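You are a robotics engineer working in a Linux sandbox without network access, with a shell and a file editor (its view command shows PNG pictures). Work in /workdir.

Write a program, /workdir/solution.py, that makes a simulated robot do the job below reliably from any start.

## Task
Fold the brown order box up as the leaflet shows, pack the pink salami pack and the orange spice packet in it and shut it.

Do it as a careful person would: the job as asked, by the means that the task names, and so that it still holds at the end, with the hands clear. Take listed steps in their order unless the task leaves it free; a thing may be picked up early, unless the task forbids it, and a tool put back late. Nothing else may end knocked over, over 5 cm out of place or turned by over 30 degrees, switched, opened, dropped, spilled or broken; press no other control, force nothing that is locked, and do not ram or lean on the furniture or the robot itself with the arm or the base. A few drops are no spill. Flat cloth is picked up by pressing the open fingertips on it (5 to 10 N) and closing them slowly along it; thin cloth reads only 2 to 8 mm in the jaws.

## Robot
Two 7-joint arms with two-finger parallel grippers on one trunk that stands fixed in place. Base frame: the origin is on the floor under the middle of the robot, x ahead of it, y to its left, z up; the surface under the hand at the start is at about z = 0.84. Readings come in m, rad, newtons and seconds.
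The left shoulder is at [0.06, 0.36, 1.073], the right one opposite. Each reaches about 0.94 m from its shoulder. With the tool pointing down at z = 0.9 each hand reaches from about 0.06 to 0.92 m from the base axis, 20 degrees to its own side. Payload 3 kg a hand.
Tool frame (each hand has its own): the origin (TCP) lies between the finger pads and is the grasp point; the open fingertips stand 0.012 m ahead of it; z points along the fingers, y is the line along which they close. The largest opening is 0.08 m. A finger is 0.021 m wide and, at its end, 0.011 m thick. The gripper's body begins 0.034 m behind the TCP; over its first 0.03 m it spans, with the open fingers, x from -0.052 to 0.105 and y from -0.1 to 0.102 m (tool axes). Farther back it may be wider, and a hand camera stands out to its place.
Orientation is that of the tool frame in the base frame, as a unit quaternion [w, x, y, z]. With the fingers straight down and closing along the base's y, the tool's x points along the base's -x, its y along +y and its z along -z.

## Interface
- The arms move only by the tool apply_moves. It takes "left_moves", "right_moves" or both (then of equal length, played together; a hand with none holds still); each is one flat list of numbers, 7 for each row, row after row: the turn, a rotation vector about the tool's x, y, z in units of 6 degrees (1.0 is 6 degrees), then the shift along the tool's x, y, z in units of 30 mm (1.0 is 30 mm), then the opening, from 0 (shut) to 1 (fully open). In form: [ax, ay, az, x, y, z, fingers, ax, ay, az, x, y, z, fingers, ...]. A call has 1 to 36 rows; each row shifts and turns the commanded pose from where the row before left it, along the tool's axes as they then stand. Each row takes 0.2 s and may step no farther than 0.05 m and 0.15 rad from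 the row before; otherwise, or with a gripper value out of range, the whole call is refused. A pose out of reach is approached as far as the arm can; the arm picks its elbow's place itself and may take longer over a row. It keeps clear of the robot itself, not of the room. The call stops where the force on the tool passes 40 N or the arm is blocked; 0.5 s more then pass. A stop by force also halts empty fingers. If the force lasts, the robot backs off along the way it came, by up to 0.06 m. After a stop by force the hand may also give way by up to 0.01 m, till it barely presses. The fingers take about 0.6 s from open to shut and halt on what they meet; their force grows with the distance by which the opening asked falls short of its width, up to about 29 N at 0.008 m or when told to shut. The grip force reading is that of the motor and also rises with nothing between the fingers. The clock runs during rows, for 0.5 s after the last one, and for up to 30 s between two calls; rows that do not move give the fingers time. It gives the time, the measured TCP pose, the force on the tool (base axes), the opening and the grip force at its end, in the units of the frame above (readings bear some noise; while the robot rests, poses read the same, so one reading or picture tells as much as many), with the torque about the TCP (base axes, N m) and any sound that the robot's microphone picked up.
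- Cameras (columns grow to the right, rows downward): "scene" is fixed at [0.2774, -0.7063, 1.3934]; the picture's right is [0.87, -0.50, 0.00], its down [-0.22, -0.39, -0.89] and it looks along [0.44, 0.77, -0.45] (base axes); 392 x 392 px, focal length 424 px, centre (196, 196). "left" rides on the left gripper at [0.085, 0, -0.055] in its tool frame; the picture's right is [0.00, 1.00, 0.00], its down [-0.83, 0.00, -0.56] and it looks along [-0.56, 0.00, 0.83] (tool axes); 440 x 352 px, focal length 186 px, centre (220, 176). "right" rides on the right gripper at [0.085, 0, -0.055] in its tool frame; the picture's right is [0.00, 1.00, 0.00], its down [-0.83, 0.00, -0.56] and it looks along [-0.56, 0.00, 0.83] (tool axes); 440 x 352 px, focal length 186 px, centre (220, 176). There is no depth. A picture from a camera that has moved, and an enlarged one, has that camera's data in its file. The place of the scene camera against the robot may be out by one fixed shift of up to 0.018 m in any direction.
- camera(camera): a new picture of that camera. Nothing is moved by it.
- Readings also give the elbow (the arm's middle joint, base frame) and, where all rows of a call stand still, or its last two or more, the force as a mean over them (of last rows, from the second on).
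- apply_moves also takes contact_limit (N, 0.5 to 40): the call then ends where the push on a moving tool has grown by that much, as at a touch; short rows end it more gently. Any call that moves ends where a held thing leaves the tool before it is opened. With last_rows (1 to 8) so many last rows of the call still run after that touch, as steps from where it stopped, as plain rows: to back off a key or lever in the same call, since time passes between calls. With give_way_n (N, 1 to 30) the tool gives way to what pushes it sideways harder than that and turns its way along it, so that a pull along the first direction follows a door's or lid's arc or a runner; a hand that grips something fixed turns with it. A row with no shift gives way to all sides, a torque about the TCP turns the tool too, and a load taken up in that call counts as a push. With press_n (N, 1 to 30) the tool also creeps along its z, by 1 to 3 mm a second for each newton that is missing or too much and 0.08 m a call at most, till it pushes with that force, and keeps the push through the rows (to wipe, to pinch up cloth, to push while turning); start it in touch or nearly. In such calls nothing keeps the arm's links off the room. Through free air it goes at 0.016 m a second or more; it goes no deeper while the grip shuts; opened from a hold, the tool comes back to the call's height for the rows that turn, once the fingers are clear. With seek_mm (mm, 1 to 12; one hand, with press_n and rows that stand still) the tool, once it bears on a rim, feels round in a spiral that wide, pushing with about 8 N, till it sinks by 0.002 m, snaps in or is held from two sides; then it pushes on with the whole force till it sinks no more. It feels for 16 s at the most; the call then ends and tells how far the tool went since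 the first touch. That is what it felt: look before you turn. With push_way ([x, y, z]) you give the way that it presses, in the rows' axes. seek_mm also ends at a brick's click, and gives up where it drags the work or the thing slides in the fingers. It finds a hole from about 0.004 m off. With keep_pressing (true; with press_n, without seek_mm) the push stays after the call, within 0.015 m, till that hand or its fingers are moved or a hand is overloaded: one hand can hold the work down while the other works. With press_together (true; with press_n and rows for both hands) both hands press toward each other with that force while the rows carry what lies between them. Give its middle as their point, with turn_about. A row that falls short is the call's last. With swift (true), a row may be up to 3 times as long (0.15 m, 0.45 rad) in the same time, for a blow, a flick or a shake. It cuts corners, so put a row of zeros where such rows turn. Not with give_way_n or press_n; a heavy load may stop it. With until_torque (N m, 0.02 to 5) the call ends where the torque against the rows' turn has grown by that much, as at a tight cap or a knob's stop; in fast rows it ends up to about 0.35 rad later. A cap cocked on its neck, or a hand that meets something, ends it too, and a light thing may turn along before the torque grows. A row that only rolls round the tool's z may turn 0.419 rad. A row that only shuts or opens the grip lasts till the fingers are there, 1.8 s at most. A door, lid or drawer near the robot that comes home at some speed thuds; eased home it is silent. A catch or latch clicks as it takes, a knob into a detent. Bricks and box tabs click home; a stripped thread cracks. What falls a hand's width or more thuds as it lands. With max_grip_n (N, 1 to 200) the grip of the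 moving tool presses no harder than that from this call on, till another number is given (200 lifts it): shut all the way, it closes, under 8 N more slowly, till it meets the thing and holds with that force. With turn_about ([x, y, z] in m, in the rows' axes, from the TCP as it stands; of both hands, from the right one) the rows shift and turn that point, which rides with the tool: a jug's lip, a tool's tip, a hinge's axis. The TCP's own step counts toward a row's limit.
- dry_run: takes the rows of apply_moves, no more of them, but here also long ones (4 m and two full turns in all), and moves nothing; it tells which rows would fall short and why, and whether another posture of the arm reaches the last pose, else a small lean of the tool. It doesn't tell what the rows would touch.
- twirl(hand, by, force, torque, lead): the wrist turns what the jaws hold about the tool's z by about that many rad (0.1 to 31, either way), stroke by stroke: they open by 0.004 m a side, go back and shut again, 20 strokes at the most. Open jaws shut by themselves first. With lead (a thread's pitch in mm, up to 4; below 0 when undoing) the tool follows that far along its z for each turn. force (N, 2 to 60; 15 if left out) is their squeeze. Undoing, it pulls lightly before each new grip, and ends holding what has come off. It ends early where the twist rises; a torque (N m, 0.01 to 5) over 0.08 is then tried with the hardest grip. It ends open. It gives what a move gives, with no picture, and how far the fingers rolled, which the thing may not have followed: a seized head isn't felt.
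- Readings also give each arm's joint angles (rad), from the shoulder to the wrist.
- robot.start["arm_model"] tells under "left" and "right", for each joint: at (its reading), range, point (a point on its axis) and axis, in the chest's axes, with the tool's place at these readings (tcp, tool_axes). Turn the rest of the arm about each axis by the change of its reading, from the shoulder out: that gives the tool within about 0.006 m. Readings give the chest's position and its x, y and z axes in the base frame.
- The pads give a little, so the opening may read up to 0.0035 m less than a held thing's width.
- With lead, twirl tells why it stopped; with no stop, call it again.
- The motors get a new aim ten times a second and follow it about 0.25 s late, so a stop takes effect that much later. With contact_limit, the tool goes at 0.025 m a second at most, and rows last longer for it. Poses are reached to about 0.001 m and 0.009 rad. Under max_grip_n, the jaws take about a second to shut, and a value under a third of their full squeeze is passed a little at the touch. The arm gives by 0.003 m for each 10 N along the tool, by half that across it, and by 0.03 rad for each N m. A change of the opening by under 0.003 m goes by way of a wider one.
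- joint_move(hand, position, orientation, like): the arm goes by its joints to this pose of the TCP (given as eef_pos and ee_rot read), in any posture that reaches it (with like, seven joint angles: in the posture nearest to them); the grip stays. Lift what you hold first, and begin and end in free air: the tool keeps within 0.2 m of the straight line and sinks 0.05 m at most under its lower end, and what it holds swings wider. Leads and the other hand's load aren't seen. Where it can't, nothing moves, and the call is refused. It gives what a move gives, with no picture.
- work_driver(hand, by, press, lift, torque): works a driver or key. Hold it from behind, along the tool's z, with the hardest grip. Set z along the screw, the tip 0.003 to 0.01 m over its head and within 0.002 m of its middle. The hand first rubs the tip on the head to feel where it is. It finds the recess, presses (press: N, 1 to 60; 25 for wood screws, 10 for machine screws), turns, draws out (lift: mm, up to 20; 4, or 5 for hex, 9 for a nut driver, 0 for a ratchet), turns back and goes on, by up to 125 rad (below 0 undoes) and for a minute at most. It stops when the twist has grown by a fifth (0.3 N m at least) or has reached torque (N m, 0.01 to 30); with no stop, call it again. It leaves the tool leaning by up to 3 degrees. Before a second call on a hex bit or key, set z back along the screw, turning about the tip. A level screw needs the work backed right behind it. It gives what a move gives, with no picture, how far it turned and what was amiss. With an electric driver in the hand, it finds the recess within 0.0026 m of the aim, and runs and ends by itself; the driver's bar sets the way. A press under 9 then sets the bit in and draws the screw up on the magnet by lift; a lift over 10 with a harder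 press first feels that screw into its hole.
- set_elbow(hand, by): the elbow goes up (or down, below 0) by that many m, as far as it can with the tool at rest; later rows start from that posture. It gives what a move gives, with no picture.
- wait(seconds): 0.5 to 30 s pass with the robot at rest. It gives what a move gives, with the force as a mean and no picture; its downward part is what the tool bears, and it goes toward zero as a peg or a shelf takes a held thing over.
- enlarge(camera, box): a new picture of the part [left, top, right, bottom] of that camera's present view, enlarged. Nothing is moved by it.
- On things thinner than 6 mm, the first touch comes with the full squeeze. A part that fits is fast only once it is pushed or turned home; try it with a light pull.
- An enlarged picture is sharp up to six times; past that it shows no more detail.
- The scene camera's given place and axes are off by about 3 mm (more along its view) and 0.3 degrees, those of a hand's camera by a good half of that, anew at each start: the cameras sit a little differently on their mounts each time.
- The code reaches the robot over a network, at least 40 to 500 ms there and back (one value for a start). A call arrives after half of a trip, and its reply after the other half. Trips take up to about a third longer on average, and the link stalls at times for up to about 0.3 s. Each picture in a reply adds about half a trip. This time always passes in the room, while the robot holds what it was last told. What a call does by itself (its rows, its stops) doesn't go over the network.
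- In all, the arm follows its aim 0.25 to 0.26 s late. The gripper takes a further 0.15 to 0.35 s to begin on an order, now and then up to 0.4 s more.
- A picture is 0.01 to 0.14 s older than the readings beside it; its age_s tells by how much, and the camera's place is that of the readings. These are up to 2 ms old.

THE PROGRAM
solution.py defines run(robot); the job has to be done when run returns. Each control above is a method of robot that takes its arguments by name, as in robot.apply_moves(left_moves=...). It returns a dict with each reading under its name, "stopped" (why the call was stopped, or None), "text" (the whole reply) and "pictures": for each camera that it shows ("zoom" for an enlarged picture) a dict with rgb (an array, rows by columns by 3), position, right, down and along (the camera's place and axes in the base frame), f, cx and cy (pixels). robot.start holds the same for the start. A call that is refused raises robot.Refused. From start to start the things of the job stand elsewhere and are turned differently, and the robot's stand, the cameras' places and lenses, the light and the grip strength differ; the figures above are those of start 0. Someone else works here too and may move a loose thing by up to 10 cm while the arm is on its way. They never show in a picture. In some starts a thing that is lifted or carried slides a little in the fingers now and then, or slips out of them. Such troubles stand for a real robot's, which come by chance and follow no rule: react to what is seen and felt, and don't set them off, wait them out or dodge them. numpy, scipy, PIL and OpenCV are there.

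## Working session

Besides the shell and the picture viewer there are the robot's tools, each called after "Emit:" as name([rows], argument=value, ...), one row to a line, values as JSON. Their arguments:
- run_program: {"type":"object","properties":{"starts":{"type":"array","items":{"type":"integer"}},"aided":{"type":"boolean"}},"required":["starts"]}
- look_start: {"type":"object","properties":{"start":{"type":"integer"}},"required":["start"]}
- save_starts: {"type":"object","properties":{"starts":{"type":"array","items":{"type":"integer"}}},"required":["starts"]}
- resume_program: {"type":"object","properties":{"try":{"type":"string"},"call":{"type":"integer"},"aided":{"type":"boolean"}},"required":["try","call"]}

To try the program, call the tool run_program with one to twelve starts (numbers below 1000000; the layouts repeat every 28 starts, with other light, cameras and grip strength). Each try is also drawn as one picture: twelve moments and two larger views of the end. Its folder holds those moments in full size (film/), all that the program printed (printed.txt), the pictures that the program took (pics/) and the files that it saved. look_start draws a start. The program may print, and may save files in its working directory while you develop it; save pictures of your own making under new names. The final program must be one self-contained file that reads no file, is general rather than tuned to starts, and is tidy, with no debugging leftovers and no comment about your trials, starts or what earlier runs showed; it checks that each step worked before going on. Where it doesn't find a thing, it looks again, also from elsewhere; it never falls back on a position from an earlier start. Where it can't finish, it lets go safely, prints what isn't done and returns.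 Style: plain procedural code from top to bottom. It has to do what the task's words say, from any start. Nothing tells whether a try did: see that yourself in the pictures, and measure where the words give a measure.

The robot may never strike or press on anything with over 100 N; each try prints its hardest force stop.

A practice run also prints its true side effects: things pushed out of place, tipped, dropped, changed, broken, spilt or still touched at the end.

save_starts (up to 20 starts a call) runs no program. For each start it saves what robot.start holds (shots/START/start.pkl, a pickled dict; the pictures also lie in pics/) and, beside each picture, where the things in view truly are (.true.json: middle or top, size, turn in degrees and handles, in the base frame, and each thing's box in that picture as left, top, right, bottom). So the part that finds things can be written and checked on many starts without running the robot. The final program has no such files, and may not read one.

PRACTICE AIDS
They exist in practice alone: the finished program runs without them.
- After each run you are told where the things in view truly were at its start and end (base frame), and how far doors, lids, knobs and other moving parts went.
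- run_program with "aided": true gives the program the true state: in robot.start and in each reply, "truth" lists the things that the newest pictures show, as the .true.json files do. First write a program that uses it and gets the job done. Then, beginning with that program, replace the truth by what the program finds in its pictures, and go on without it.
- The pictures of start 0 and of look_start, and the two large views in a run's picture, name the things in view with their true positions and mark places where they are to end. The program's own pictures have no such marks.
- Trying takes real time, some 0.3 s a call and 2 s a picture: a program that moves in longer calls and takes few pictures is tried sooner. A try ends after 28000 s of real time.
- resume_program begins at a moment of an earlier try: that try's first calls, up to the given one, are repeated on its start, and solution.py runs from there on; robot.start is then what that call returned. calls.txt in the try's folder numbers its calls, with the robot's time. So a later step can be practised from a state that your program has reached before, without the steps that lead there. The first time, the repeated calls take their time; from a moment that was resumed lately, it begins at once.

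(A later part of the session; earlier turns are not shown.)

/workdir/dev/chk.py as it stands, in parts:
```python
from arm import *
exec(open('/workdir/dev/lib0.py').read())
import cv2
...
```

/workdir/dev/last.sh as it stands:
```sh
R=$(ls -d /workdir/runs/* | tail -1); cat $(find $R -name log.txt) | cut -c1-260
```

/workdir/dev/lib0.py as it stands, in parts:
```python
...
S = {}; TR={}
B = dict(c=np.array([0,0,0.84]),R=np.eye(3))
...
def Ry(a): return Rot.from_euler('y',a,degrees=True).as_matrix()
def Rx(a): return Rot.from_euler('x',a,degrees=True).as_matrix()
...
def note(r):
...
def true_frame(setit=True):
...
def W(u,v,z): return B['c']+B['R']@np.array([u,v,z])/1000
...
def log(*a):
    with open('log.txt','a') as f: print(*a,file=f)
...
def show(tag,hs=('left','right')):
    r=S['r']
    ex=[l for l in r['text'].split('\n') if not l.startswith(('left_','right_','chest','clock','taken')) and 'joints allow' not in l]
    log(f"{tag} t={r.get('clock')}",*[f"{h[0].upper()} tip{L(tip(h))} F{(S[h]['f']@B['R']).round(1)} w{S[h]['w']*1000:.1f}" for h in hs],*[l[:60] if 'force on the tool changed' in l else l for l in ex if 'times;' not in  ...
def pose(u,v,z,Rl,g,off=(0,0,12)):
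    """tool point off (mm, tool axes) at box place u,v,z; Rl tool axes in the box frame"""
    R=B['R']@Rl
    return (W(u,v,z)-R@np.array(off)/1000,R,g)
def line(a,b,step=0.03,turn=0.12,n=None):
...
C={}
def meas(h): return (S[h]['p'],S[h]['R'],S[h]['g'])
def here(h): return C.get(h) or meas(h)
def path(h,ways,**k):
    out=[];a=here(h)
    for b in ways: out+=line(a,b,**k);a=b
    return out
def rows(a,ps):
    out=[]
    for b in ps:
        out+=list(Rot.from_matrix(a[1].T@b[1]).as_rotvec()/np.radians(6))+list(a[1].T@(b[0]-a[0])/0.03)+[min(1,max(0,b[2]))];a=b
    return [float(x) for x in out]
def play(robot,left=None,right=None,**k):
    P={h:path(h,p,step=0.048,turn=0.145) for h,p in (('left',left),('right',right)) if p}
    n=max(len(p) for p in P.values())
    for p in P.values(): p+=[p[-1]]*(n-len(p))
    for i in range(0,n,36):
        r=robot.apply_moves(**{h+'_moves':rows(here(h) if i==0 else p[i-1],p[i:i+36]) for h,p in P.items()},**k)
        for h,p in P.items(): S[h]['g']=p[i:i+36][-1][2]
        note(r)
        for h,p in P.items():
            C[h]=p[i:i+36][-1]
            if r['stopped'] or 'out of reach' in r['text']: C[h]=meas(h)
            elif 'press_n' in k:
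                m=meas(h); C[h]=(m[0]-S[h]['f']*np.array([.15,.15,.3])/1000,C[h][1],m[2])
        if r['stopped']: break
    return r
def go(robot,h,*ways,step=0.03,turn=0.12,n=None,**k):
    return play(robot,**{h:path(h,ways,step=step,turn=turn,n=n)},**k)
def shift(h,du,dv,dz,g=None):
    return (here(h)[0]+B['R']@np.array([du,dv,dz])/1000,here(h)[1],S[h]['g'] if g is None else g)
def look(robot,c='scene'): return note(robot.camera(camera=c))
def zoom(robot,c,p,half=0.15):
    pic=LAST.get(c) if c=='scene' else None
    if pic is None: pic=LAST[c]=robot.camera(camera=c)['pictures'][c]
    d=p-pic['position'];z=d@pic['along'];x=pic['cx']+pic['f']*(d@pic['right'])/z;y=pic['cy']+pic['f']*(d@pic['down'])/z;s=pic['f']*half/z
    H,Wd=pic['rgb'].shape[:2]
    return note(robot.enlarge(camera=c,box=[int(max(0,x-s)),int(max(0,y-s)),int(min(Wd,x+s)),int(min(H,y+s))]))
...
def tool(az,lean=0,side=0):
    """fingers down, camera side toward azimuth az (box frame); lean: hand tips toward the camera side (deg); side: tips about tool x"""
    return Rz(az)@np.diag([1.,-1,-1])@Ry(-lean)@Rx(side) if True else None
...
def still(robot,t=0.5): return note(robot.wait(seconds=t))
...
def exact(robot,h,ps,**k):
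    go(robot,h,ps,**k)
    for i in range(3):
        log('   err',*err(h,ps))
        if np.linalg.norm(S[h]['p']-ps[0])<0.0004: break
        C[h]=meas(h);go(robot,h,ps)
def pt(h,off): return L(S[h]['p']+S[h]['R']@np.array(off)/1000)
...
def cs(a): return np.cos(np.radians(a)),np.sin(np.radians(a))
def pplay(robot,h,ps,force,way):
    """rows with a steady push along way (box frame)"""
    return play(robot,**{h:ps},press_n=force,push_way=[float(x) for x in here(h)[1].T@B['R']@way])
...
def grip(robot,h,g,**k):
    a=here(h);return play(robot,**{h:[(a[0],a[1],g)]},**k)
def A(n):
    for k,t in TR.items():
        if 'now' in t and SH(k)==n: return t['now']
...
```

View /workdir/runs/028_start14/film.png

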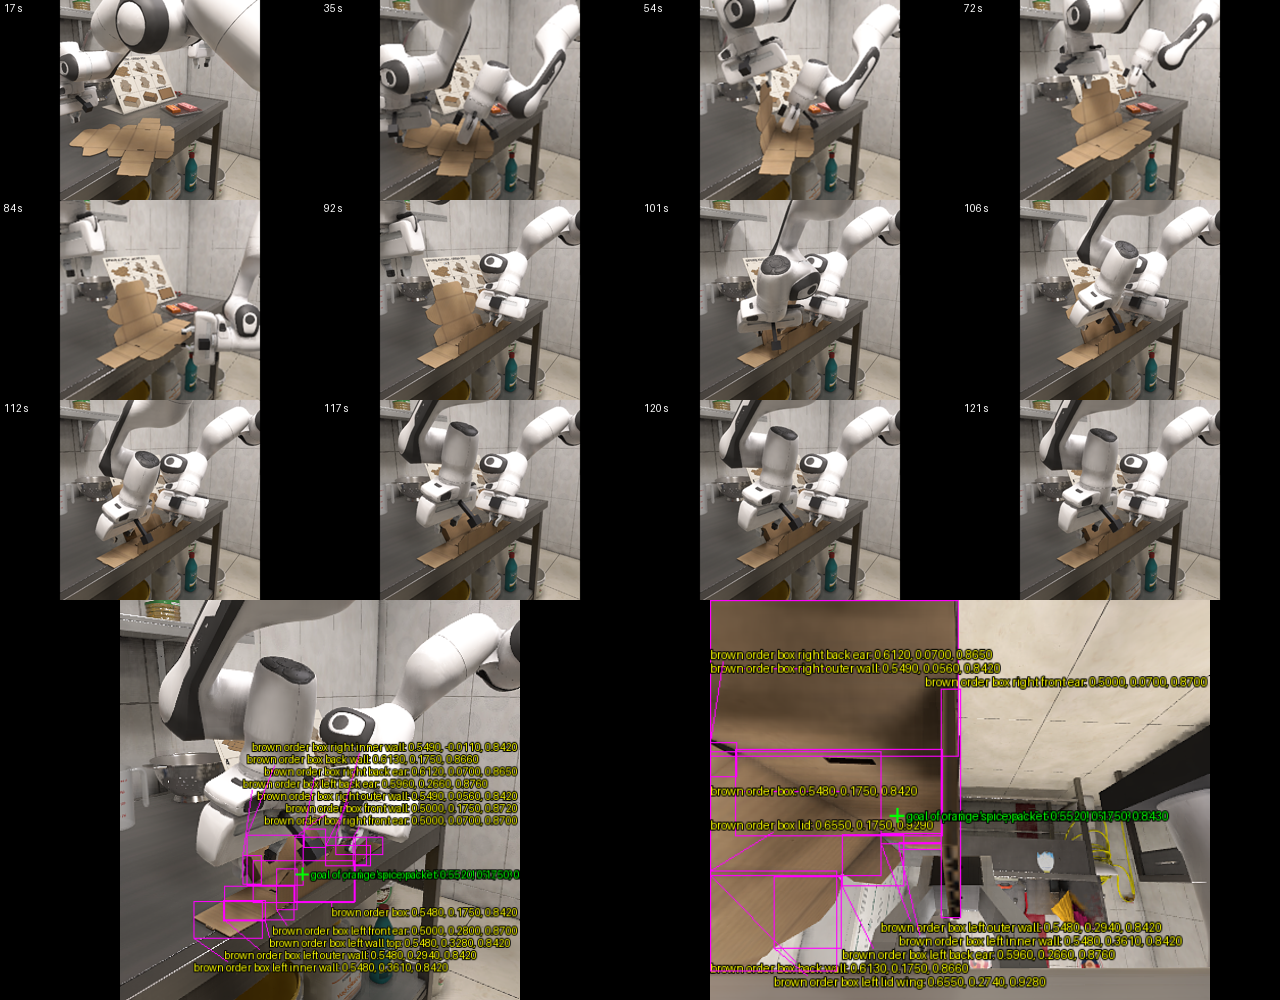

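```bash
cd /workdir; python3 - <<'E'
s=open('dev/lib0.py').read()
s=s.replace("""        note(r)
        for h,p in P.items():
""","""        note(r)
        ex=[l for l in r['text'].split('\\n') if not l.startswith(('left_','right_','chest','clock','taken')) and 'force on the tool changed' not in l and 'times;' not in l and l.strip()]
        if ex: log('   !!',ex,*([S[h]['q'] for h in S if h!='r'] if r['stopped'] else []))
        for h,p in P.items():
""")
s=s.replace("""*[l[:60] if 'force on the tool changed' in l else l for l in ex if 'times;' not in l],""","")
open('dev/lib0.py','w').write(s)
E
cat > dev/e2.py <<'E'
def run(robot):
    note(robot.start); look(robot); true_frame()
    S['left']['g']=.6; S['right']['g']=0
    T=tool(-90); sy=1 if T[:,1]@[1,0,0]>0 else -1
    go(robot,'left',pose(-102,-76,100,T,.6,(9,38*sy,12)),step=.03); show('x')
    log(robot.dry_run(right_moves=rows(here('right'),path('right',[shift('right',0,35,1)],step=.015)))['text'])
    go(robot,'right',shift('right',0,35,6),step=.015); show('y')
E
cat dev/lib0.py dev/e2.py > solution.py; cat dev/arm.py | head -60
```

```text
import numpy as np,pickle
from scipy.spatial.transform import Rotation as Rot
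s=pickle.load(open('/workdir/shots/14/start.pkl','rb'));AM=s['arm_model'];CH=np.array(s['chest position'])
def fk(h,q):
    m=AM[h];R=np.eye(3);t=CH.copy();P=[];A=[]
    for i in range(7):
        p=np.array(m['point'][i]);a=np.array(m['axis'][i]);a=a/np.linalg.norm(a)
        P.append(R@p+t);A.append(R@a)
        r=Rot.from_rotvec(a*(q[i]-m['at'][i])).as_matrix()
        t=t+R@(p-r@p);R=R@r
    return R@np.array(m['tcp'])+t,R@np.array(m['tool_axes']).T,np.array(P),np.array(A)
def ik(h,p,R,q0,it=60):
    q=np.array(q0,float);lim=np.array(AM[h]['range'])
    for k in range(it):
        tp,tR,P,A=fk(h,q)
        e=np.r_[p-tp,0.3*Rot.from_matrix(R@tR.T).as_rotvec()]
        if np.linalg.norm(e)<2e-4: break
        J=np.r_[np.cross(A,tp-P).T,0.3*A.T]
        n=np.linalg.norm(e); e=e*min(1,0.05/n)
        q=np.clip(q+J.T@np.linalg.solve(J@J.T+1e-4*np.eye(6),e),lim[:,0],lim[:,1])
    tp,tR,P,A=fk(h,q)
    return q,np.linalg.norm(np.r_[p-tp,0.3*Rot.from_matrix(R@tR.T).as_rotvec()])
def spheres(h,q):
    tp,tR,P,A=fk(h,q);out=[]
    f=A[4]*np.sign(A[4]@(P[4]-P[3]));b=A[5]*(1 if h=='right' else -1);z=tR[:,2]
    def cap(a,c,r,name):
        for t in np.linspace(0,1,max(2,int(np.linalg.norm(c-a)/0.015))): out.append((*(a+(c-a)*t),r,name))
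    cap(P[3]-.06*A[3],P[3]+.06*A[3],.06,4);cap(P[4]-.31*f,P[4]-.21*f,.06,5)
    cap(P[4]-.2*f+.07*b,P[4]-.04*f+.08*b,.03,5.5);cap(P[4]+.07*b,P[4]+.071*b,.05,5.7)
    cap(P[4]-.01*b,P[4]+.05*b,.05,6);cap(tp-.26*z,tp-.14*z,.045,7)
    return np.array(out)
def gap(ql,qr):
    a=spheres('left',ql);b=spheres('right',qr)
    d=np.linalg.norm(a[:,None,:3]-b[None,:,:3],axis=2)-a[:,None,3]-b[None,:,3]
    i,j=np.unravel_index(d.argmin(),d.shape);return d[i,j]*1000,a[i,4],b[j,4]
```

Emit:
resume_program(try="028_start14", call=100, aided=true)

```text
start 14: the program ran to its end; ended at 118 s after 4 calls; force stops 0; side effects: order front is still touched; picture: runs/029_start14/film.png
truly, at the start (base frame, m): brown order box middle [0.607, 0.181, 0.841], turned -86.0 degrees; pink salami pack middle [0.621, -0.201, 0.853], turned -22.0 degrees; brown order box inside top [0.611, 0.181, 0.843], turned -86.0 degrees; orange spice packet middle [0.662, -0.13, 0.852], turned -31.0 degrees; small steel tray middle [0.639, -0.165, 0.846], turned -26.0 degrees; brown order box right inner wall middle [0.619, -0.004, 0.841], turned to -0.0 degrees (shut 90.0, open 0.0); brown order box right wall top middle [0.617, 0.028, 0.841], turned to -0.0 degrees (shut 90.0, open 0.0); brown order box right front ear middle [0.539, 0.071, 0.841], turned to -0.0 degrees (shut 90.0, open 0.0); brown order box left front ear middle [0.525, 0.281, 0.841], turned to -0.0 degrees (shut 90.0, open 0.0); brown order box right outer wall middle [0.615, 0.062, 0.841], turned to -0.0 degrees (shut 90.0, open 0.0); brown order box left outer wall middle [0.599, 0.3, 0.841], turned to -0.0 degrees (shut 90.0, open 0.0); brown order box front wall middle [0.531, 0.176, 0.841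], turned to 0.0 degrees (shut 90.0, open 0.0); brown order box left wall top middle [0.597, 0.334, 0.841], turned to -0.0 degrees (shut 90.0, open 0.0); brown order box left inner wall middle [0.595, 0.366, 0.841], turned to -0.0 degrees (shut 90.0, open 0.0); brown order box right back ear middle [0.689, 0.081, 0.841], turned to 0.0 degrees (shut 90.0, open 0.0); brown order box left back ear middle [0.676, 0.291, 0.841], turned to 0.0 degrees (shut 90.0, open 0.0)
truly, at the end (base frame, m): brown order box middle [0.558, 0.173, 0.842], turned -91.0 degrees; pink salami pack middle [0.621, -0.201, 0.853], turned -22.0 degrees; brown order box inside top [0.562, 0.173, 0.843], turned -91.0 degrees; orange spice packet middle [0.662, -0.13, 0.852], turned -31.0 degrees; brown order box right front ear middle [0.509, 0.068, 0.87], turned to 0.4 degrees (shut 90.0, open 0.0); brown order box front wall middle [0.51, 0.173, 0.872], turned to 87.1 degrees (shut 90.0, open 0.0); brown order box left front ear middle [0.511, 0.278, 0.87], turned to -0.0 degrees (shut 90.0, open 0.0); brown order box right outer wall middle [0.557, 0.054, 0.842], turned to 0.4 degrees (shut 90.0, open 0.0); brown order box left wall top middle [0.559, 0.325, 0.842], turned to -0.0 degrees (shut 90.0, open 0.0); brown order box left outer wall middle [0.559, 0.292, 0.842], turned to 0.2 degrees (shut 90.0, open 0.0); brown order box left inner wall middle [0.56, 0.358, 0.842], turned to -0.0 degrees (shut 90.0, open 0.0); brown order box left back ear middle [0.606, 0.263, 0.876], turned to 72.8 degrees (shut 90.0, open 0.0); brown order box right wall top middle [0.556, 0.02, 0.842], turned to -0.0 degrees (shut 90.0, open 0.0); brown order box right back ear middle [0.62, 0.067, 0.865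], turned to -1.1 degrees (shut 90.0, open 0.0); brown order box back wall middle [0.622, 0.172, 0.867], turned to 54.5 degrees (shut 90.0, open 0.0); brown order box right inner wall middle [0.556, -0.013, 0.842], turned to -0.0 degrees (shut 90.0, open 0.0)
truly, parts that move: brown order box right inner wall turns from 90 (shut) to 0 (open) degrees: -0 at the start, -0 to -0 on the way, -0 at the end; brown order box right wall top turns from 90 (shut) to 0 (open) degrees: -0 at the start, -0 to -0 on the way, -0 at the end; brown order box right front ear turns from 90 (shut) to 0 (open) degrees: -0 at the start, -0 to 0.4 on the way, 0.4 at the end; brown order box left front ear turns from 90 (shut) to 0 (open) degrees: -0 at the start, -0 to -0 on the way, -0 at the end; brown order box right outer wall turns from 90 (shut) to 0 (open) degrees: -0 at the start, -0 to 0.5 on the way, 0.4 at the end; brown order box left outer wall turns from 90 (shut) to 0 (open) degrees: -0 at the start, -0 to 0.2 on the way, 0.2 at the end; brown order box front wall turns from 90 (shut) to 0 (open) degrees: 0 at the start, -0.2 to 87.1 on the way, 87.1 at the end; brown order box left wall top turns from 90 (shut) to 0 (open) degrees: -0 at the start, -0 to -0 on the way, -0 at the end
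```

```bash
cd /workdir; sh dev/last.sh | cut -c1-700
```

```text
   !! ['left hand out of reach, approached as far as the arm can: row 2 (row 2: joint 5, 6 at its end (1 is at the shoulder); short by 0.01 m and 0.07 rad)', "left joints allow a turn about the tool's z of: [0.873, -4.712]"]
x t=116.9 L tip[-144.   -14.9   89.4] F[-1.   0.6  0.5] w48.2 R tip[ 55.6 -49.1  43.3] F[-1.8  0.2 12.6] w2.6 | BW=54 FW=87 LBE=73 RBE=-1 | box [-0.8  0.2  2. ] yaw -90.0 tilt 0
right hand would fall short: row 2, 3 (row 2: joint 5, 6 at its end (1 is at the shoulder); short by 0.013 m and 0.017 rad; another posture of the arm reaches the last pose)
   !! ['right hand out of reach, approached as far as the arm can: row 2 (row 2: joint 5, 6 at its end (1 is at the shoulder); short by 0.014 m and 0.017 rad)', "right joints allow a turn about the tool's z of: [0.175, -5.411]"]
y t=118.0 L tip[-143.7  -15.    89.6] F[-0.4  0.3  0.2] w48.2 R tip[ 57.3 -40.2  43.3] F[-0.3 -2.4 10.5] w2.6 | BW=54 FW=87 LBE=73 RBE=-1 | box [1.2 9.2 2. ] yaw -91.0 tilt 0
```

```bash
cd /workdir; cat > dev/e2.py <<'E'
def run(robot):
    note(robot.start); look(robot)
    log(S['left']['q'],S['right']['q'])
E
cat dev/lib0.py dev/e2.py > solution.py; cd dev; python3 -c "
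from arm import *
np.set_printoptions(precision=3,suppress=True)
for h in AM: print(h,np.array(AM[h]['range']).T,AM[h]['at']); print(np.array(AM[h]['axis']),np.array(AM[h]['point']))
"
```

```text
left [[-2.862 -1.728 -2.862  0.105 -2.862 -0.576 -3.648]
 [ 2.862  1.728  2.862  3.037  2.862  3.124  2.077]] [0.05986, -0.42237, 0.09146, 2.27381, 0.03892, 1.28858, 0.13247]
[[ 0.     0.    -1.   ]
 [ 0.06   0.998  0.   ]
 [ 0.409 -0.025 -0.912]
 [ 0.143  0.989  0.037]
 [-0.952  0.127  0.278]
 [ 0.132  0.991  0.   ]
 [-0.     0.     1.   ]] [[ 0.06   0.36   0.   ]
 [ 0.06   0.36   0.   ]
 [-0.069  0.368  0.288]
 [ 0.005  0.356  0.322]
 [ 0.393  0.301  0.294]
 [ 0.393  0.301  0.294]
 [ 0.48   0.289  0.187]]
right [[-2.862 -1.728 -2.862  0.105 -2.862 -0.576 -3.648]
 [ 2.862  1.728  2.862  3.037  2.862  3.124  2.077]] [0.34784, -0.12113, 0.09861, 2.18219, 0.01361, 1.08018, 0.4393]
[[ 0.     0.     1.   ]
 [-0.341  0.94   0.   ]
 [-0.114 -0.041  0.993]
 [-0.431  0.902 -0.012]
 [ 0.798  0.375 -0.471]
 [-0.425  0.905  0.   ]
 [-0.     0.    -1.   ]] [[ 0.06  -0.36   0.   ]
 [ 0.06  -0.36   0.   ]
 [ 0.024 -0.373  0.314]
 [ 0.098 -0.338  0.324]
 [ 0.439 -0.176  0.215]
 [ 0.439 -0.176  0.215]
 [ 0.519 -0.139  0.108]]
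```

Emit:
resume_program(try="028_start14", call=100, aided=true)

```text
start 14: the program ran to its end; ended at 116 s after 1 calls; force stops 0; side effects: order front is still touched; picture: runs/030_start14/film.png
truly, at the start (base frame, m): brown order box middle [0.607, 0.181, 0.841], turned -86.0 degrees; pink salami pack middle [0.621, -0.201, 0.853], turned -22.0 degrees; brown order box inside top [0.611, 0.181, 0.843], turned -86.0 degrees; orange spice packet middle [0.662, -0.13, 0.852], turned -31.0 degrees; small steel tray middle [0.639, -0.165, 0.846], turned -26.0 degrees; brown order box right inner wall middle [0.619, -0.004, 0.841], turned to -0.0 degrees (shut 90.0, open 0.0); brown order box right wall top middle [0.617, 0.028, 0.841], turned to -0.0 degrees (shut 90.0, open 0.0); brown order box right front ear middle [0.539, 0.071, 0.841], turned to -0.0 degrees (shut 90.0, open 0.0); brown order box left front ear middle [0.525, 0.281, 0.841], turned to -0.0 degrees (shut 90.0, open 0.0); brown order box right outer wall middle [0.615, 0.062, 0.841], turned to -0.0 degrees (shut 90.0, open 0.0); brown order box left outer wall middle [0.599, 0.3, 0.841], turned to -0.0 degrees (shut 90.0, open 0.0); brown order box front wall middle [0.531, 0.176, 0.841], turned to 0.0 degrees (shut 90.0, open 0.0); brown order box left wall top middle [0.597, 0.334, 0.841], turned to -0.0 degrees (shut 90.0, open 0.0); brown order box left inner wall middle [0.595, 0.366, 0.841], turned to -0.0 degrees (shut 90.0, open 0.0); brown order box right back ear middle [0.689, 0.081, 0.841], turned to 0.0 degrees (shut 90.0, open 0.0); brown order box left back ear middle [0.676, 0.291, 0.841], turned to 0.0 degrees (shut 90.0, open 0.0)
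truly, at the end (base frame, m): brown order box middle [0.549, 0.174, 0.841], turned -90.0 degrees; brown order box inside top [0.553, 0.174, 0.843], turned -90.0 degrees; brown order box right front ear middle [0.501, 0.069, 0.87], turned to 0.4 degrees (shut 90.0, open 0.0); brown order box front wall middle [0.501, 0.174, 0.872], turned to 86.7 degrees (shut 90.0, open 0.0); brown order box left back ear middle [0.596, 0.265, 0.876], turned to 72.8 degrees (shut 90.0, open 0.0); brown order box right outer wall middle [0.549, 0.055, 0.842], turned to 0.4 degrees (shut 90.0, open 0.0); brown order box left wall top middle [0.549, 0.327, 0.842], turned to -0.0 degrees (shut 90.0, open 0.0); brown order box left front ear middle [0.501, 0.279, 0.87], turned to -0.0 degrees (shut 90.0, open 0.0); brown order box left outer wall middle [0.549, 0.293, 0.842], turned to 0.2 degrees (shut 90.0, open 0.0); brown order box left inner wall middle [0.549, 0.36, 0.842], turned to -0.0 degrees (shut 90.0, open 0.0); brown order box left lid wing middle [0.655, 0.273, 0.928], turned to -0.6 degrees (shut 90.0, open 0.0); brown order box right back ear middle [0.613, 0.069, 0.865], turned to -1.1 degrees (shut 90.0, open 0.0); brown order box back wall middle [0.613, 0.174, 0.866], turned to 54.4 degrees (shut 90.0, open 0.0); brown order box right inner wall middle [0.549, -0.011, 0.842], turned to -0.0 degrees (shut 90.0, open 0.0); brown order box right lid wing middle [0.655, 0.075, 0.928], turned to 0.0 degrees (shut 90.0, open 0.0); brown order box lid middle [0.655, 0.174, 0.929], turned to 2.6 degrees (shut 90.0, open 0.0)
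truly, parts that move: brown order box right inner wall turns from 90 (shut) to 0 (open) degrees: -0 at the start, -0 to -0 on the way, -0 at the end; brown order box right wall top turns from 90 (shut) to 0 (open) degrees: -0 at the start, -0 to -0 on the way, -0 at the end; brown order box right front ear turns from 90 (shut) to 0 (open) degrees: -0 at the start, -0 to 0.4 on the way, 0.4 at the end; brown order box left front ear turns from 90 (shut) to 0 (open) degrees: -0 at the start, -0 to -0 on the way, -0 at the end; brown order box right outer wall turns from 90 (shut) to 0 (open) degrees: -0 at the start, -0 to 0.4 on the way, 0.4 at the end; brown order box left outer wall turns from 90 (shut) to 0 (open) degrees: -0 at the start, -0 to 0.2 on the way, 0.2 at the end; brown order box front wall turns from 90 (shut) to 0 (open) degrees: 0 at the start, 0 to 86.7 on the way, 86.7 at the end; brown order box left wall top turns from 90 (shut) to 0 (open) degrees: -0 at the start, -0 to -0 on the way, -0 at the end
```

```bash
cd /workdir; sh dev/last.sh | cut -c1-700
```

```text
[-0.297, 0.264, 0.527, 2.11, 2.597, -0.419, -2.492] [0.326, 0.813, 0.429, 1.442, -2.81, -0.574, 1.881]
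```

```bash
cd /workdir
cat >> dev/lib0.py <<'E'
def quat(R): q=Rot.from_matrix(R).as_quat(); return [float(q[3]),*map(float,q[:3])]
def jmove(robot,h,ps,like):
    r=note(robot.joint_move(hand=h,position=[float(x) for x in ps[0]],orientation=quat(ps[1]),like=[float(x) for x in like])); C[h]=meas(h); log('   jmove',S[h]['q'],r['stopped']); return r
def back_off(ps,d,dz=0,g=None): return (ps[0]-ps[1][:,2]*d/1000+[0,0,dz/1000],ps[1],ps[2] if g is None else g)
def fpose(s,a,g=0,r=50,up=0):
    c,si=cs(a);return pose(s*62,-46.4-r*c,1.5+up+r*si,Rx(90-a)@tool(90-90*s,lean=35),g,(0,0,0))
E
cat > dev/e.py <<'E'
def front_ear(robot,s,h):
    T=tool(-90); sy=1 if T[:,1]@[-s,0,0]>0 else -1
    Fr=lambda a,v,z=36:pose(s*a,v,z,T,.6,(9,(24+14)*sy,12))
    jmove(robot,h,Fr(125,-76,130),[0,0,0,2.2,0,1,0])
    go(robot,h,Fr(102,-76,100),Fr(102,-76),step=0.03); look(robot); show('at front ear',[h])
    for a,v in ((102,-36),(85,-36),(62,-36),(92,-36)):
        go(robot,h,Fr(a,v),step=0.008); look(robot); show(' front %d'%a,[h])
    go(robot,h,Fr(110,-36),Fr(130,-30,70)); look(robot); show('ears done')
def side_lift(robot,s,h):
    T=tool(-90); sy=1 if T[:,1]@[-s,0,0]>0 else -1; off=(0,14*sy,12)
    P=lambda a,z,g=0:pose(s*a,-24,z,T,g,(0,(14+40*g)*sy,12))
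    go(robot,h,P(224,40),step=.04); go(robot,h,P(224,6)); exact(robot,h,P(224,.7))
    go(robot,h,P(208,.7),contact_limit=1.5,step=0.002); a=s*pt(h,off)[0]; show('edge %.1f'%a)
    n=np.array([-s,0,0.]); pplay(robot,h,[here(h)]*4,6,n)
    arc=lambda t:np.array([s*(152+64*cs(t)[0]),0,64*cs(t)[1]+min(9,t*.45)])
    for a0,a in ((0,12),(12,28),(28,45)):
        p=here(h); pplay(robot,h,[(p[0]+B['R']@(arc(t)-arc(a0))/1000,p[1],0) for t in np.linspace(a0,a,7)[1:]],6,Ry(-s*(a0+5))@n); look(robot); show('  %d'%a,[h])
    p=here(h); play(robot,**{h:[(p[0]+B['R']@(arc(t)-arc(45))/1000,p[1],0) for t in (38,30,22)]}); go(robot,h,shift(h,s*15,0,0)); look(robot); show('let go',[h])
def run(robot):
    note(robot.start); look(robot); true_frame()
    S['left']['g']=.6; S['right']['g']=0
    go(robot,'left',back_off(here('left'),0,50))
    front_ear(robot,-1,'left'); side_lift(robot,-1,'left')
E
cat dev/lib0.py dev/e.py > solution.py
```

```text
(no output)
```

Emit:
resume_program(try="028_start14", call=100, aided=true)

```text
start 14: the program ran to its end; ended at 147 s after 32 calls; force stops 0; side effects: order front is still touched; picture: runs/031_start14/film.png
truly, at the start (base frame, m): brown order box middle [0.607, 0.181, 0.841], turned -86.0 degrees; pink salami pack middle [0.621, -0.201, 0.853], turned -22.0 degrees; brown order box inside top [0.611, 0.181, 0.843], turned -86.0 degrees; orange spice packet middle [0.662, -0.13, 0.852], turned -31.0 degrees; small steel tray middle [0.639, -0.165, 0.846], turned -26.0 degrees; brown order box right inner wall middle [0.619, -0.004, 0.841], turned to -0.0 degrees (shut 90.0, open 0.0); brown order box right wall top middle [0.617, 0.028, 0.841], turned to -0.0 degrees (shut 90.0, open 0.0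); brown order box right front ear middle [0.539, 0.071, 0.841], turned to -0.0 degrees (shut 90.0, open 0.0); brown order box left front ear middle [0.525, 0.281, 0.841], turned to -0.0 degrees (shut 90.0, open 0.0); brown order box right outer wall middle [0.615, 0.062, 0.841], turned to -0.0 degrees (shut 90.0, open 0.0); brown order box left outer wall middle [0.599, 0.3, 0.841], turned to -0.0 degrees (shut 90.0, open 0.0); brown order box front wall middle [0.531, 0.176, 0.841], turned to 0.0 degrees (shut 90.0, open 0.0); brown order box left wall top middle [0.597, 0.334, 0.841], turned to -0.0 degrees (shut 90.0, open 0.0); brown order box left inner wall middle [0.595, 0.366, 0.841], turned to -0.0 degrees (shut 90.0, open 0.0); brown order box right back ear middle [0.689, 0.081, 0.841], turned to 0.0 degrees (shut 90.0, open 0.0); brown order box left back ear middle [0.676, 0.291, 0.841], turned to 0.0 degrees (shut 90.0, open 0.0)
truly, at the end (base frame, m): brown order box middle [0.549, 0.173, 0.842], turned -90.0 degrees; brown order box inside top [0.553, 0.173, 0.843], turned -90.0 degrees; brown order box right front ear middle [0.501, 0.068, 0.87], turned to 0.4 degrees (shut 90.0, open 0.0); brown order box left inner wall middle [0.549, 0.358, 0.852], turned to 2.5 degrees (shut 90.0, open 0.0); brown order box front wall middle [0.501, 0.173, 0.872], turned to 86.6 degrees (shut 90.0, open 0.0); brown order box left wall top middle [0.549, 0.326, 0.843], turned to 12.5 degrees (shut 90.0, open 0.0); brown order box right outer wall middle [0.549, 0.054, 0.842], turned to 0.4 degrees (shut 90.0, open 0.0); brown order box left outer wall middle [0.549, 0.292, 0.842], turned to 0.5 degrees (shut 90.0, open 0.0); brown order box right back ear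 middle [0.613, 0.068, 0.865], turned to -1.1 degrees (shut 90.0, open 0.0); brown order box back wall middle [0.613, 0.173, 0.867], turned to 54.7 degrees (shut 90.0, open 0.0); brown order box right inner wall middle [0.549, -0.012, 0.842], turned to -0.0 degrees (shut 90.0, open 0.0); brown order box left front ear middle [0.521, 0.261, 0.872], turned to 82.7 degrees (shut 90.0, open 0.0); brown order box left back ear middle [0.596, 0.264, 0.876], turned to 72.8 degrees (shut 90.0, open 0.0); brown order box right lid wing middle [0.655, 0.074, 0.929], turned to 0.0 degrees (shut 90.0, open 0.0); brown order box lid middle [0.655, 0.174, 0.929], turned to 2.6 degrees (shut 90.0, open 0.0); brown order box left lid wing middle [0.655, 0.273, 0.929], turned to -0.6 degrees (shut 90.0, open 0.0)
truly, parts that move: brown order box right inner wall turns from 90 (shut) to 0 (open) degrees: -0 at the start, -0 to -0 on the way, -0 at the end; brown order box right wall top turns from 90 (shut) to 0 (open) degrees: -0 at the start, -0 to -0 on the way, -0 at the end; brown order box right front ear turns from 90 (shut) to 0 (open) degrees: -0 at the start, -0 to 0.4 on the way, 0.4 at the end; brown order box left front ear turns from 90 (shut) to 0 (open) degrees: -0 at the start, -0 to 158.2 on the way, 82.7 at the end; brown order box right outer wall turns from 90 (shut) to 0 (open) degrees: -0 at the start, -0 to 0.4 on the way, 0.4 at the end; brown order box left outer wall turns from 90 (shut) to 0 (open) degrees: -0 at the start, -0 to 5 on the way, 0.5 at the end; brown order box front wall turns from 90 (shut) to 0 (open) degrees: 0 at the start, 0 to 86.8 on the way, 86.6 at the end; brown order box left wall top turns from 90 (shut) to 0 (open) degrees: -0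 at the start, -0 to 33.5 on the way, 12.5 at the end
```

```bash
cd /workdir; sh dev/last.sh | grep -v '^ *err' | cut -c1-250; tail -1 $(ls -d runs/* | tail -1)/calls.txt
```

```text
   !! ["left joints allow a turn about the tool's z of: [1.222, -4.712]"]
   jmove [-0.07, -0.246, 0.124, 2.592, 0.042, 0.798, 0.021] None
   !! ["left joints allow a turn about the tool's z of: [3.665, -1.92]"]
at front ear t=None L tip[-139.6  -66.3   35.6] F[ 0.4 -0.1  0.2] w48.2 | BW=54 FW=87 LBE=73 L=3 RBE=-1 TF=1 | box [-0.8  0.2  2. ] yaw -90.0 tilt 0
   !! ["left joints allow a turn about the tool's z of: [3.665, -1.92]"]
 front 102 t=None L tip[-140.   -26.8   36.2] F[-1.6 -0.6  0.8] w48.3 | BW=54 FW=87 LBE=73 LFE=73 L=3 RBE=-1 TF=1 | box [2.2 2.2 1. ] yaw -91.0 tilt 0
   !! ["left joints allow a turn about the tool's z of: [3.84, -1.92]"]
 front 85 t=None L tip[-123.5  -26.7   36.3] F[-2.8  0.2  0. ] w47.9 | BW=54 FW=86 LBE=73 LFE=128 L=3 RBE=-1 TF=1 | box [1.2 1.2 2. ] yaw -90.0 tilt 0
   !! ["left joints allow a turn about the tool's z of: [3.84, -1.92]"]
 front 62 t=None L tip[-99.4 -26.1  36.6] F[0.8 1.1 2.1] w48.2 | BW=54 FW=86 LBE=73 LFE=158 L=3 RBE=-1 TF=1 | box [0.2 0.2 2. ] yaw -90.0 tilt 0
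   !! ["left joints allow a turn about the tool's z of: [3.84, -1.92]"]
 front 92 t=None L tip[-130.1  -27.2   36.1] F[-1.1  0.7  0. ] w48.1 | BW=55 FW=86 LBE=73 LFE=102 L=3 RBE=-1 TF=1 | box [-0.8  0.2  2. ] yaw -90.0 tilt 0
   !! ["left joints allow a turn about the tool's z of: [3.665, -1.92]"]
ears done t=None L tip[-167.8  -21.6   70.4] F[-0.8 -0.4  0.3] w48.2 R tip[ 56.1 -48.8  43.2] F[-2.3  0.5 12.4] w2.6 | BW=55 FW=86 LBE=73 LFE=83 L=3 RBE=-1 | box [0.2 0.2 2. ] yaw -90.0 tilt 0
   !! ["left joints allow a turn about the tool's z of: [3.491, -2.094]"]
   !! ["left joints allow a turn about the tool's z of: [3.665, -2.269]"]
   !! ["left joints allow a turn about the tool's z of: [4.189, -2.269]"]
   !! ["left joints allow a turn about the tool's z of: [4.189, -2.269]"]
   !! ["left joints allow a turn about the tool's z of: [4.189, -2.269]"]
   !! ["left joints allow a turn about the tool's z of: [4.189, -2.269]"]
   !! ["left joints allow a turn about the tool's z of: [4.363, -2.269]"] [-0.143, 0.176, 0.054, 2.513, -0.023, 0.452, -0.072] [0.328, 0.813, 0.426, 1.442, -2.806, -0.574, 1.878]
edge 211.5 t=138.0 L tip[-225.5  -23.6    1.5] F[ 0.4  0.6 -0.1] w0.1 R tip[ 56.1 -48.8  43.2] F[ 0.5 -0.5 12.8] w2.6 | BW=55 FW=86 LBE=73 LFE=83 L=3 RBE=-1 | box [0.2 0.2 2. ] yaw -90.0 tilt 0
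   !! ["left joints allow a turn about the tool's z of: [4.363, -2.269]"]
   !! ["left joints allow a turn about the tool's z of: [3.665, -2.094]"]
  12 t=None L tip[-220.8  -23.7   19.9] F[-4.4  1.3  0.1] w0.1 | BW=55 FW=87 LBE=73 LFE=83 LIW=6 LOW=2 LWT=6 L=3 RBE=-1 | box [2.2 0.2 1. ] yaw -90.0 tilt 0
   !! ["left joints allow a turn about the tool's z of: [3.665, -2.094]"]
  28 t=None L tip[-213.5  -23.7   40.1] F[-3.7  0.8  0.5] w0.1 | BW=55 FW=87 LBE=73 LFE=83 LIW=14 LOW=5 LWT=14 L=3 RBE=-1 | box [2.2 0.2 1. ] yaw -90.0 tilt 0
   !! ["left joints allow a turn about the tool's z of: [3.491, -2.094]"]
  45 t=None L tip[-199.8  -23.6   54.1] F[-3.8  0.6  0.8] w0.1 | BW=55 FW=87 LBE=73 LFE=83 LIW=16 LOW=2 LWT=34 L=3 RBE=-1 | box [2.2 0.2 1. ] yaw -90.0 tilt 0
   !! ["left joints allow a turn about the tool's z of: [3.665, -2.094]"]
   !! ["left joints allow a turn about the tool's z of: [3.491, -2.094]"]
let go t=None L tip[-227.8  -24.3   32.3] F[ 0.1  0.2 -0.6] w0.1 | BW=55 FW=87 LBE=73 LFE=83 LIW=2 LWT=12 L=3 RBE=-1 | box [1.2 0.2 2. ] yaw -90.0 tilt 0
132 146.9 s camera
```

```bash
cd /workdir; cp dev/e.py dev/e_ear.py; sed -i "s/and 'times;' not in l and l.strip()\]/and 'times;' not in l and 'joints allow' not in l and l.strip()]/" dev/lib0.py
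cat > dev/e.py <<'E'
def side_raise(robot,s,h):
    T=Ry(s*20)@tool(-90); sy=1 if T[:,1]@[s,0,0]>0 else -1
    Q=lambda t,r=126,g=1:pose(s*(88.3+r*cs(t)[0]),-12,r*cs(t)[1],T,g,(0,40*g*sy,0))
    go(robot,h,shift(h,0,0,40),Q(35,160),Q(18,140),Q(7,134),step=.02); look(robot); show('behind',[h])
    for a0,a in ((7,20),(20,40),(40,65),(65,90)):
        play(robot,**{h:[Q(t,np.interp(t,(10,30),(126,123))) for t in np.linspace(a0,a,7)]}); look(robot); show('  %d'%a,[h])
    play(robot,**{h:[Q(t,124) for t in np.linspace(90,45,8)]}); go(robot,h,back_off(here(h),0,60)); look(robot); show('let go',[h])
def side_roll(robot,s,h):
    T=tool(-90); sy=1 if T[:,1]@[-s,0,0]>0 else -1
    I=lambda a,z,g=.6,k=14:pose(s*a,-5,z,T,g,(0,(k+40*g)*sy,12))
    o,f=A('LOW'),A('LWT')+A('LIW'); e=np.array([88.3,1.5])+65*np.array(cs(o))+62*np.array(cs(o+f)); log('end',e)
    go(robot,h,I(e[0]+15,e[1]+40),I(e[0]+15,e[1]-14),step=.02)
    for a,z in ((e[0]-20,e[1]-5),(105,110),(78,110),(60,100),(46,84),(40,66)):
        go(robot,h,I(a,z),step=.006); look(robot); show(' roll %d %d'%(a,z),[h])
    for a,z,g in ((54,55,.49),(56,42,.46),(60,28,.41),(68,24,.31)):
        go(robot,h,I(a,z,g,0),step=.006); look(robot); show(' down %d %d'%(a,z),[h])
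    go(robot,h,pose(s*85,-5,24,T,0),n=5); look(robot); show('squeezed'); log(S[h]['gf'])
    go(robot,h,pose(s*85,-5,24,T,.5),n=4); look(robot); show('opened',[h])
    go(robot,h,pose(s*85,-5,120,T,.5),pose(s*160,-30,160,T,.5)); look(robot); show('away',[h])
    grip(robot,'right',.5); still(robot,1); look(robot); show('holder open',['right'])
    go(robot,'right',back_off(here('right'),60)); look(robot); show('holder away',['right'])
def run(robot):
    note(robot.start); look(robot); true_frame()
    S['left']['g']=0; S['right']['g']=0
    side_raise(robot,-1,'left'); side_roll(robot,-1,'left')
E
cat dev/lib0.py dev/e.py > solution.py
```

```text
(no output)
```

Emit:
resume_program(try="031_start14", call=132, aided=true)

```text
start 14: the program ran to its end; ended at 191 s after 46 calls; force stops 0; side effects: none; picture: runs/032_start14/film.png
truly, at the start (base frame, m): brown order box middle [0.607, 0.181, 0.841], turned -86.0 degrees; pink salami pack middle [0.621, -0.201, 0.853], turned -22.0 degrees; brown order box inside top [0.611, 0.181, 0.843], turned -86.0 degrees; orange spice packet middle [0.662, -0.13, 0.852], turned -31.0 degrees; small steel tray middle [0.639, -0.165, 0.846], turned -26.0 degrees; brown order box right inner wall middle [0.619, -0.004, 0.841], turned to -0.0 degrees (shut 90.0, open 0.0); brown order box right wall top middle [0.617, 0.028, 0.841], turned to -0.0 degrees (shut 90.0, open 0.0); brown order box right front ear middle [0.539, 0.071, 0.841], turned to -0.0 degrees (shut 90.0, open 0.0); brown order box left front ear middle [0.525, 0.281, 0.841], turned to -0.0 degrees (shut 90.0, open 0.0); brown order box right outer wall middle [0.615, 0.062, 0.841], turned to -0.0 degrees (shut 90.0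, open 0.0); brown order box left outer wall middle [0.599, 0.3, 0.841], turned to -0.0 degrees (shut 90.0, open 0.0); brown order box front wall middle [0.531, 0.176, 0.841], turned to 0.0 degrees (shut 90.0, open 0.0); brown order box left wall top middle [0.597, 0.334, 0.841], turned to -0.0 degrees (shut 90.0, open 0.0); brown order box left inner wall middle [0.595, 0.366, 0.841], turned to -0.0 degrees (shut 90.0, open 0.0); brown order box right back ear middle [0.689, 0.081, 0.841], turned to 0.0 degrees (shut 90.0, open 0.0); brown order box left back ear middle [0.676, 0.291, 0.841], turned to 0.0 degrees (shut 90.0, open 0.0)
truly, at the end (base frame, m): brown order box middle [0.556, 0.173, 0.841], turned -87.0 degrees; pink salami pack middle [0.621, -0.201, 0.853], turned -22.0 degrees; brown order box inside top [0.56, 0.174, 0.843], turned -87.0 degrees; orange spice packet middle [0.662, -0.13, 0.852], turned -31.0 degrees; brown order box right front ear middle [0.5, 0.066, 0.867], turned to 0.4 degrees (shut 90.0, open 0.0); brown order box front wall middle [0.495, 0.171, 0.868], turned to 61.7 degrees (shut 90.0, open 0.0); brown order box right outer wall middle [0.561, 0.054, 0.842], turned to 0.4 degrees (shut 90.0, open 0.0); brown order box right wall top middle [0.563, 0.021, 0.842], turned to -0.0 degrees (shut 90.0, open 0.0); brown order box left wall top middle [0.552, 0.259, 0.904], turned to 70.4 degrees (shut 90.0, open 0.0); brown order box right back ear middle [0.623, 0.071, 0.865], turned to -1.1 degrees (shut 90.0, open 0.0); brown order box right inner wall middle [0.564, -0.012, 0.842], turned to -0.0 degrees (shut 90.0, open 0.0); brown order box left front ear middle [0.509, 0.257, 0.877], turned to 89.0 degrees (shut 90.0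, open 0.0); brown order box left outer wall middle [0.551, 0.262, 0.872], turned to 89.3 degrees (shut 90.0, open 0.0); brown order box left inner wall middle [0.552, 0.255, 0.875], turned to 108.0 degrees (shut 90.0, open 0.0); brown order box back wall middle [0.619, 0.176, 0.867], turned to 55.9 degrees (shut 90.0, open 0.0); brown order box left lid wing middle [0.655, 0.277, 0.93], turned to -0.5 degrees (shut 90.0, open 0.0)
truly, parts that move: brown order box right inner wall turns from 90 (shut) to 0 (open) degrees: -0 at the start, -0 to -0 on the way, -0 at the end; brown order box right wall top turns from 90 (shut) to 0 (open) degrees: -0 at the start, -0 to -0 on the way, -0 at the end; brown order box right front ear turns from 90 (shut) to 0 (open) degrees: -0 at the start, -0 to 0.4 on the way, 0.4 at the end; brown order box left front ear turns from 90 (shut) to 0 (open) degrees: -0 at the start, -0 to 160.3 on the way, 89 at the end; brown order box right outer wall turns from 90 (shut) to 0 (open) degrees: -0 at the start, -0 to 0.5 on the way, 0.4 at the end; brown order box left outer wall turns from 90 (shut) to 0 (open) degrees: -0 at the start, -0 to 90.9 on the way, 89.3 at the end; brown order box front wall turns from 90 (shut) to 0 (open) degrees: 0 at the start, 0 to 86.7 on the way, 61.7 at the end; brown order box left wall top turns from 90 (shut) to 0 (open) degrees: -0 at the start, -0 to 92.2 on the way, 70.4 at the end
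```

```bash
cd /workdir; sh dev/last.sh | grep -v '^ *err' | sed 's/ t=None//; s/ RBE=-1//; s/tilt 0//' | cut -c1-250; tail -1 $(ls -d runs/* | tail -1)/calls.txt
```

```text
behind L tip[-180.   -12.3   18.5] F[-0.7  0.7  0.5] w79.7 | BW=55 FW=87 LBE=73 LFE=83 LIW=2 LWT=13 L=3 | box [-0.8  0.2  1. ] yaw -90.0 
  20 L tip[-164.3  -12.1   45.2] F[-0.7 -0.2 -0.3] w79.8 | BW=55 FW=86 LBE=73 LFE=83 LIW=7 LOW=6 LWT=22 L=3 | box [-0.8  0.2  1. ] yaw -90.0 
  40 L tip[-141.2  -11.9   81.4] F[-0.8  0.  -0.6] w79.8 | BW=55 FW=86 LBE=73 LFE=83 LIW=10 LOW=21 LWT=28 L=3 | box [-0.8  0.2  2. ] yaw -90.0 
  65 L tip[-99.3 -12.8 114.6] F[-1.2  0.3  0.4] w79.8 | BW=55 FW=86 LBE=73 LFE=83 LIW=10 LOW=48 LWT=28 L=3 | box [-0.8  0.2  2. ] yaw -90.0 
  90 L tip[-46.1 -12.1 125.7] F[-1.4 -0.8  0.6] w79.5 | BW=55 FW=86 LBE=82 LFE=88 LIW=9 LOW=78 LWT=25 L=3 | box [-0.8  0.2  2. ] yaw -90.0 
let go L tip[-135.1  -12.5  150.2] F[-0.  -0.6 -0.9] w79.5 | BW=55 FW=86 LBE=73 LFE=83 LIW=3 LOW=36 LWT=14 L=3 | box [-1.8  0.2  2. ] yaw -90.0 
end [178.   89.5]
 roll 157 84 L tip[-196.1   -5.1   85.3] F[-1.4  0.4  2.9] w47.6 | BW=55 FW=86 LBE=73 LFE=83 LIW=15 LOW=32 LWT=36 L=3 | box [-1.8  0.2  1. ] yaw -90.0 
 roll 105 110 L tip[-144.2   -5.4  111.8] F[-3.7 -1.7  7. ] w47.2 | BW=55 FW=86 LBE=80 LFE=87 LIW=-2 LOW=76 LWT=12 L=3 | box [-1.8  0.2  1. ] yaw -90.0 
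 roll 78 110 L tip[-118.3   -5.3  113.8] F[-5.4 -3.   6.1] w47.1 | BW=55 FW=86 LBE=91 LFE=100 LIW=-9 LOW=91 LWT=11 L=3 | box [-0.8  0.2  1. ] yaw -90.0 
 roll 60 100 L tip[-98.4  -5.3 100.9] F[-0.3 -0.5  2.1] w47.6 | BW=55 FW=86 LBE=89 LFE=89 LIW=8 LOW=90 LWT=30 L=3 | box [-0.8  0.2  1. ] yaw -90.0 
 roll 46 84 L tip[-84.9  -4.9  85. ] F[-2.2  0.   1.2] w47.5 | BW=55 FW=86 LBE=90 LFE=90 LIW=12 LOW=90 LWT=52 L=3 | box [-0.8  0.2  1. ] yaw -90.0 
 roll 40 66 L tip[-78.4  -5.4  66.9] F[-1.2  1.2  0.7] w47.8 | BW=55 FW=86 LBE=90 LFE=90 LIW=10 LOW=90 LWT=77 L=3 TF=1 | box [-1.8  0.2  2. ] yaw -90.0 
 down 54 55 L tip[-73.9  -5.6  56.2] F[ 2.2 -0.4  2.8] w39.6 | BW=55 FW=86 LBE=89 LFE=89 LIW=14 LOW=89 LWT=91 L=3 TF=1 | box [-1.8  0.2  1. ] yaw -90.0 
 down 56 42 L tip[-75.5  -4.8  43.8] F[0.8 0.1 3.5] w37.0 | BW=55 FW=86 LBE=89 LFE=89 LIW=36 LOW=89 LWT=92 L=3 TF=1 | box [-1.8  0.2  1. ] yaw -90.0 
 down 60 28 L tip[-77.2  -5.   28.4] F[-0.5  0.  -0.6] w30.6 | BW=55 FW=86 LBE=89 LFE=89 LIW=57 LOW=89 LWT=92 L=3 TF=1 | box [-1.8 -0.8  2. ] yaw -90.0 
 down 68 24 L tip[-81.   -5.3  24.1] F[ 0.9 -0.3  2.4] w24.7 | BW=56 FW=86 LBE=89 LFE=89 LIW=68 LOW=89 LWT=92 L=3 TF=1 | box [-1.8 -0.8  1. ] yaw -90.0 
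squeezed L tip[-85.6  -4.5  26.2] F[-1.6  2.   1.7] w8.4 R tip[ 55.4 -49.2  42.7] F[ 4.3  0.1 12.6] w2.6 | BW=56 FW=86 LBE=90 LFE=90 LIW=110 LOW=90 LWT=70 L=3 TF=1 | box [-0.8  0.2  1. ] yaw -90.0 
38.8
opened L tip[-85.5  -5.2  24.6] F[-0.1  0.   1.1] w39.6 | BW=56 FW=86 LBE=89 LFE=89 LIW=109 LOW=90 LWT=70 L=3 TF=1 | box [-1.8  0.2  2. ] yaw -90.0 
away L tip[-161.6  -29.4  160. ] F[-0.9 -0.1  0.2] w39.6 | BW=56 FW=86 LBE=89 LFE=89 LIW=109 LOW=90 LWT=70 L=3 | box [-1.8  0.2  1. ] yaw -90.0 
holder open R tip[ 53.8 -50.5  36.6] F[-0.   0.  -0.1] w39.6 | BW=56 FW=62 LBE=89 LFE=89 LIW=108 LOW=89 LWT=70 L=3 | box [-0.8  6.2  1. ] yaw -87.0 
   !! ['right hand out of reach, approached as far as the arm can: row 2 (row 2: joint 5, 6 at its end (1 is at the shoulder); short by 0.011 m and 0.017 rad)']
holder away R tip[ 83.  -54.7  76.9] F[-0.3  0.  -0.3] w39.6 | BW=56 FW=62 LFE=89 LIW=108 LOW=89 LWT=70 | box [-0.8  6.2  1. ] yaw -87.0 
178 190.7 s camera
```

```bash
cd /workdir; cp dev/e.py dev/e_roll.py; sed -n '160,178p' runs/032_start14/calls.txt | tr '\n' ';'
cat > dev/e.py <<'E'
def run(robot):
    note(robot.start); look(robot); true_frame()
    S['left']['g']=0; S['right']['g']=0; s=-1; h='left'; T=tool(-90)
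    for k in ('left front ear','left inner wall','left wall top','brown order box'): log(TR.get(k))
    go(robot,h,pose(s*85,-5,26,T,.2),n=3); look(robot); show('opened',[h])
    go(robot,h,pose(s*85,-5,12,T,.2),step=.003,contact_limit=3); show('touch',[h])
    for f in (8,16,28):
        r=play(robot,left=[here(h)]*6,press_n=f); show('press %d'%f,[h]); look(robot); show('',[])
    go(robot,h,pose(s*85,-5,40,T,.5),pose(s*85,-5,120,T,.5),pose(s*160,-30,160,T,.5)); look(robot); show('away',[h])
    grip(robot,'right',.5); still(robot,1); look(robot); show('holder open',['right'])
    zoom(robot,'scene',W(-40,0,40),.12)
E
cat dev/lib0.py dev/e.py > solution.py
```

```text
160 176.2 s apply_moves;161 176.2 s camera;162 177.4 s apply_moves;163 177.5 s camera;164 179.3 s apply_moves;165 179.3 s camera;166 180.6 s apply_moves;167 180.7 s camera;168 182.5 s apply_moves;169 182.6 s camera;170 184.6 s apply_moves;171 184.6 s camera;172 186.6 s apply_moves;173 186.7 s camera;174 187.9 s apply_moves;175 189.4 s wait;176 189.5 s camera;177 190.6 s apply_moves;178 190.7 s camera;
```

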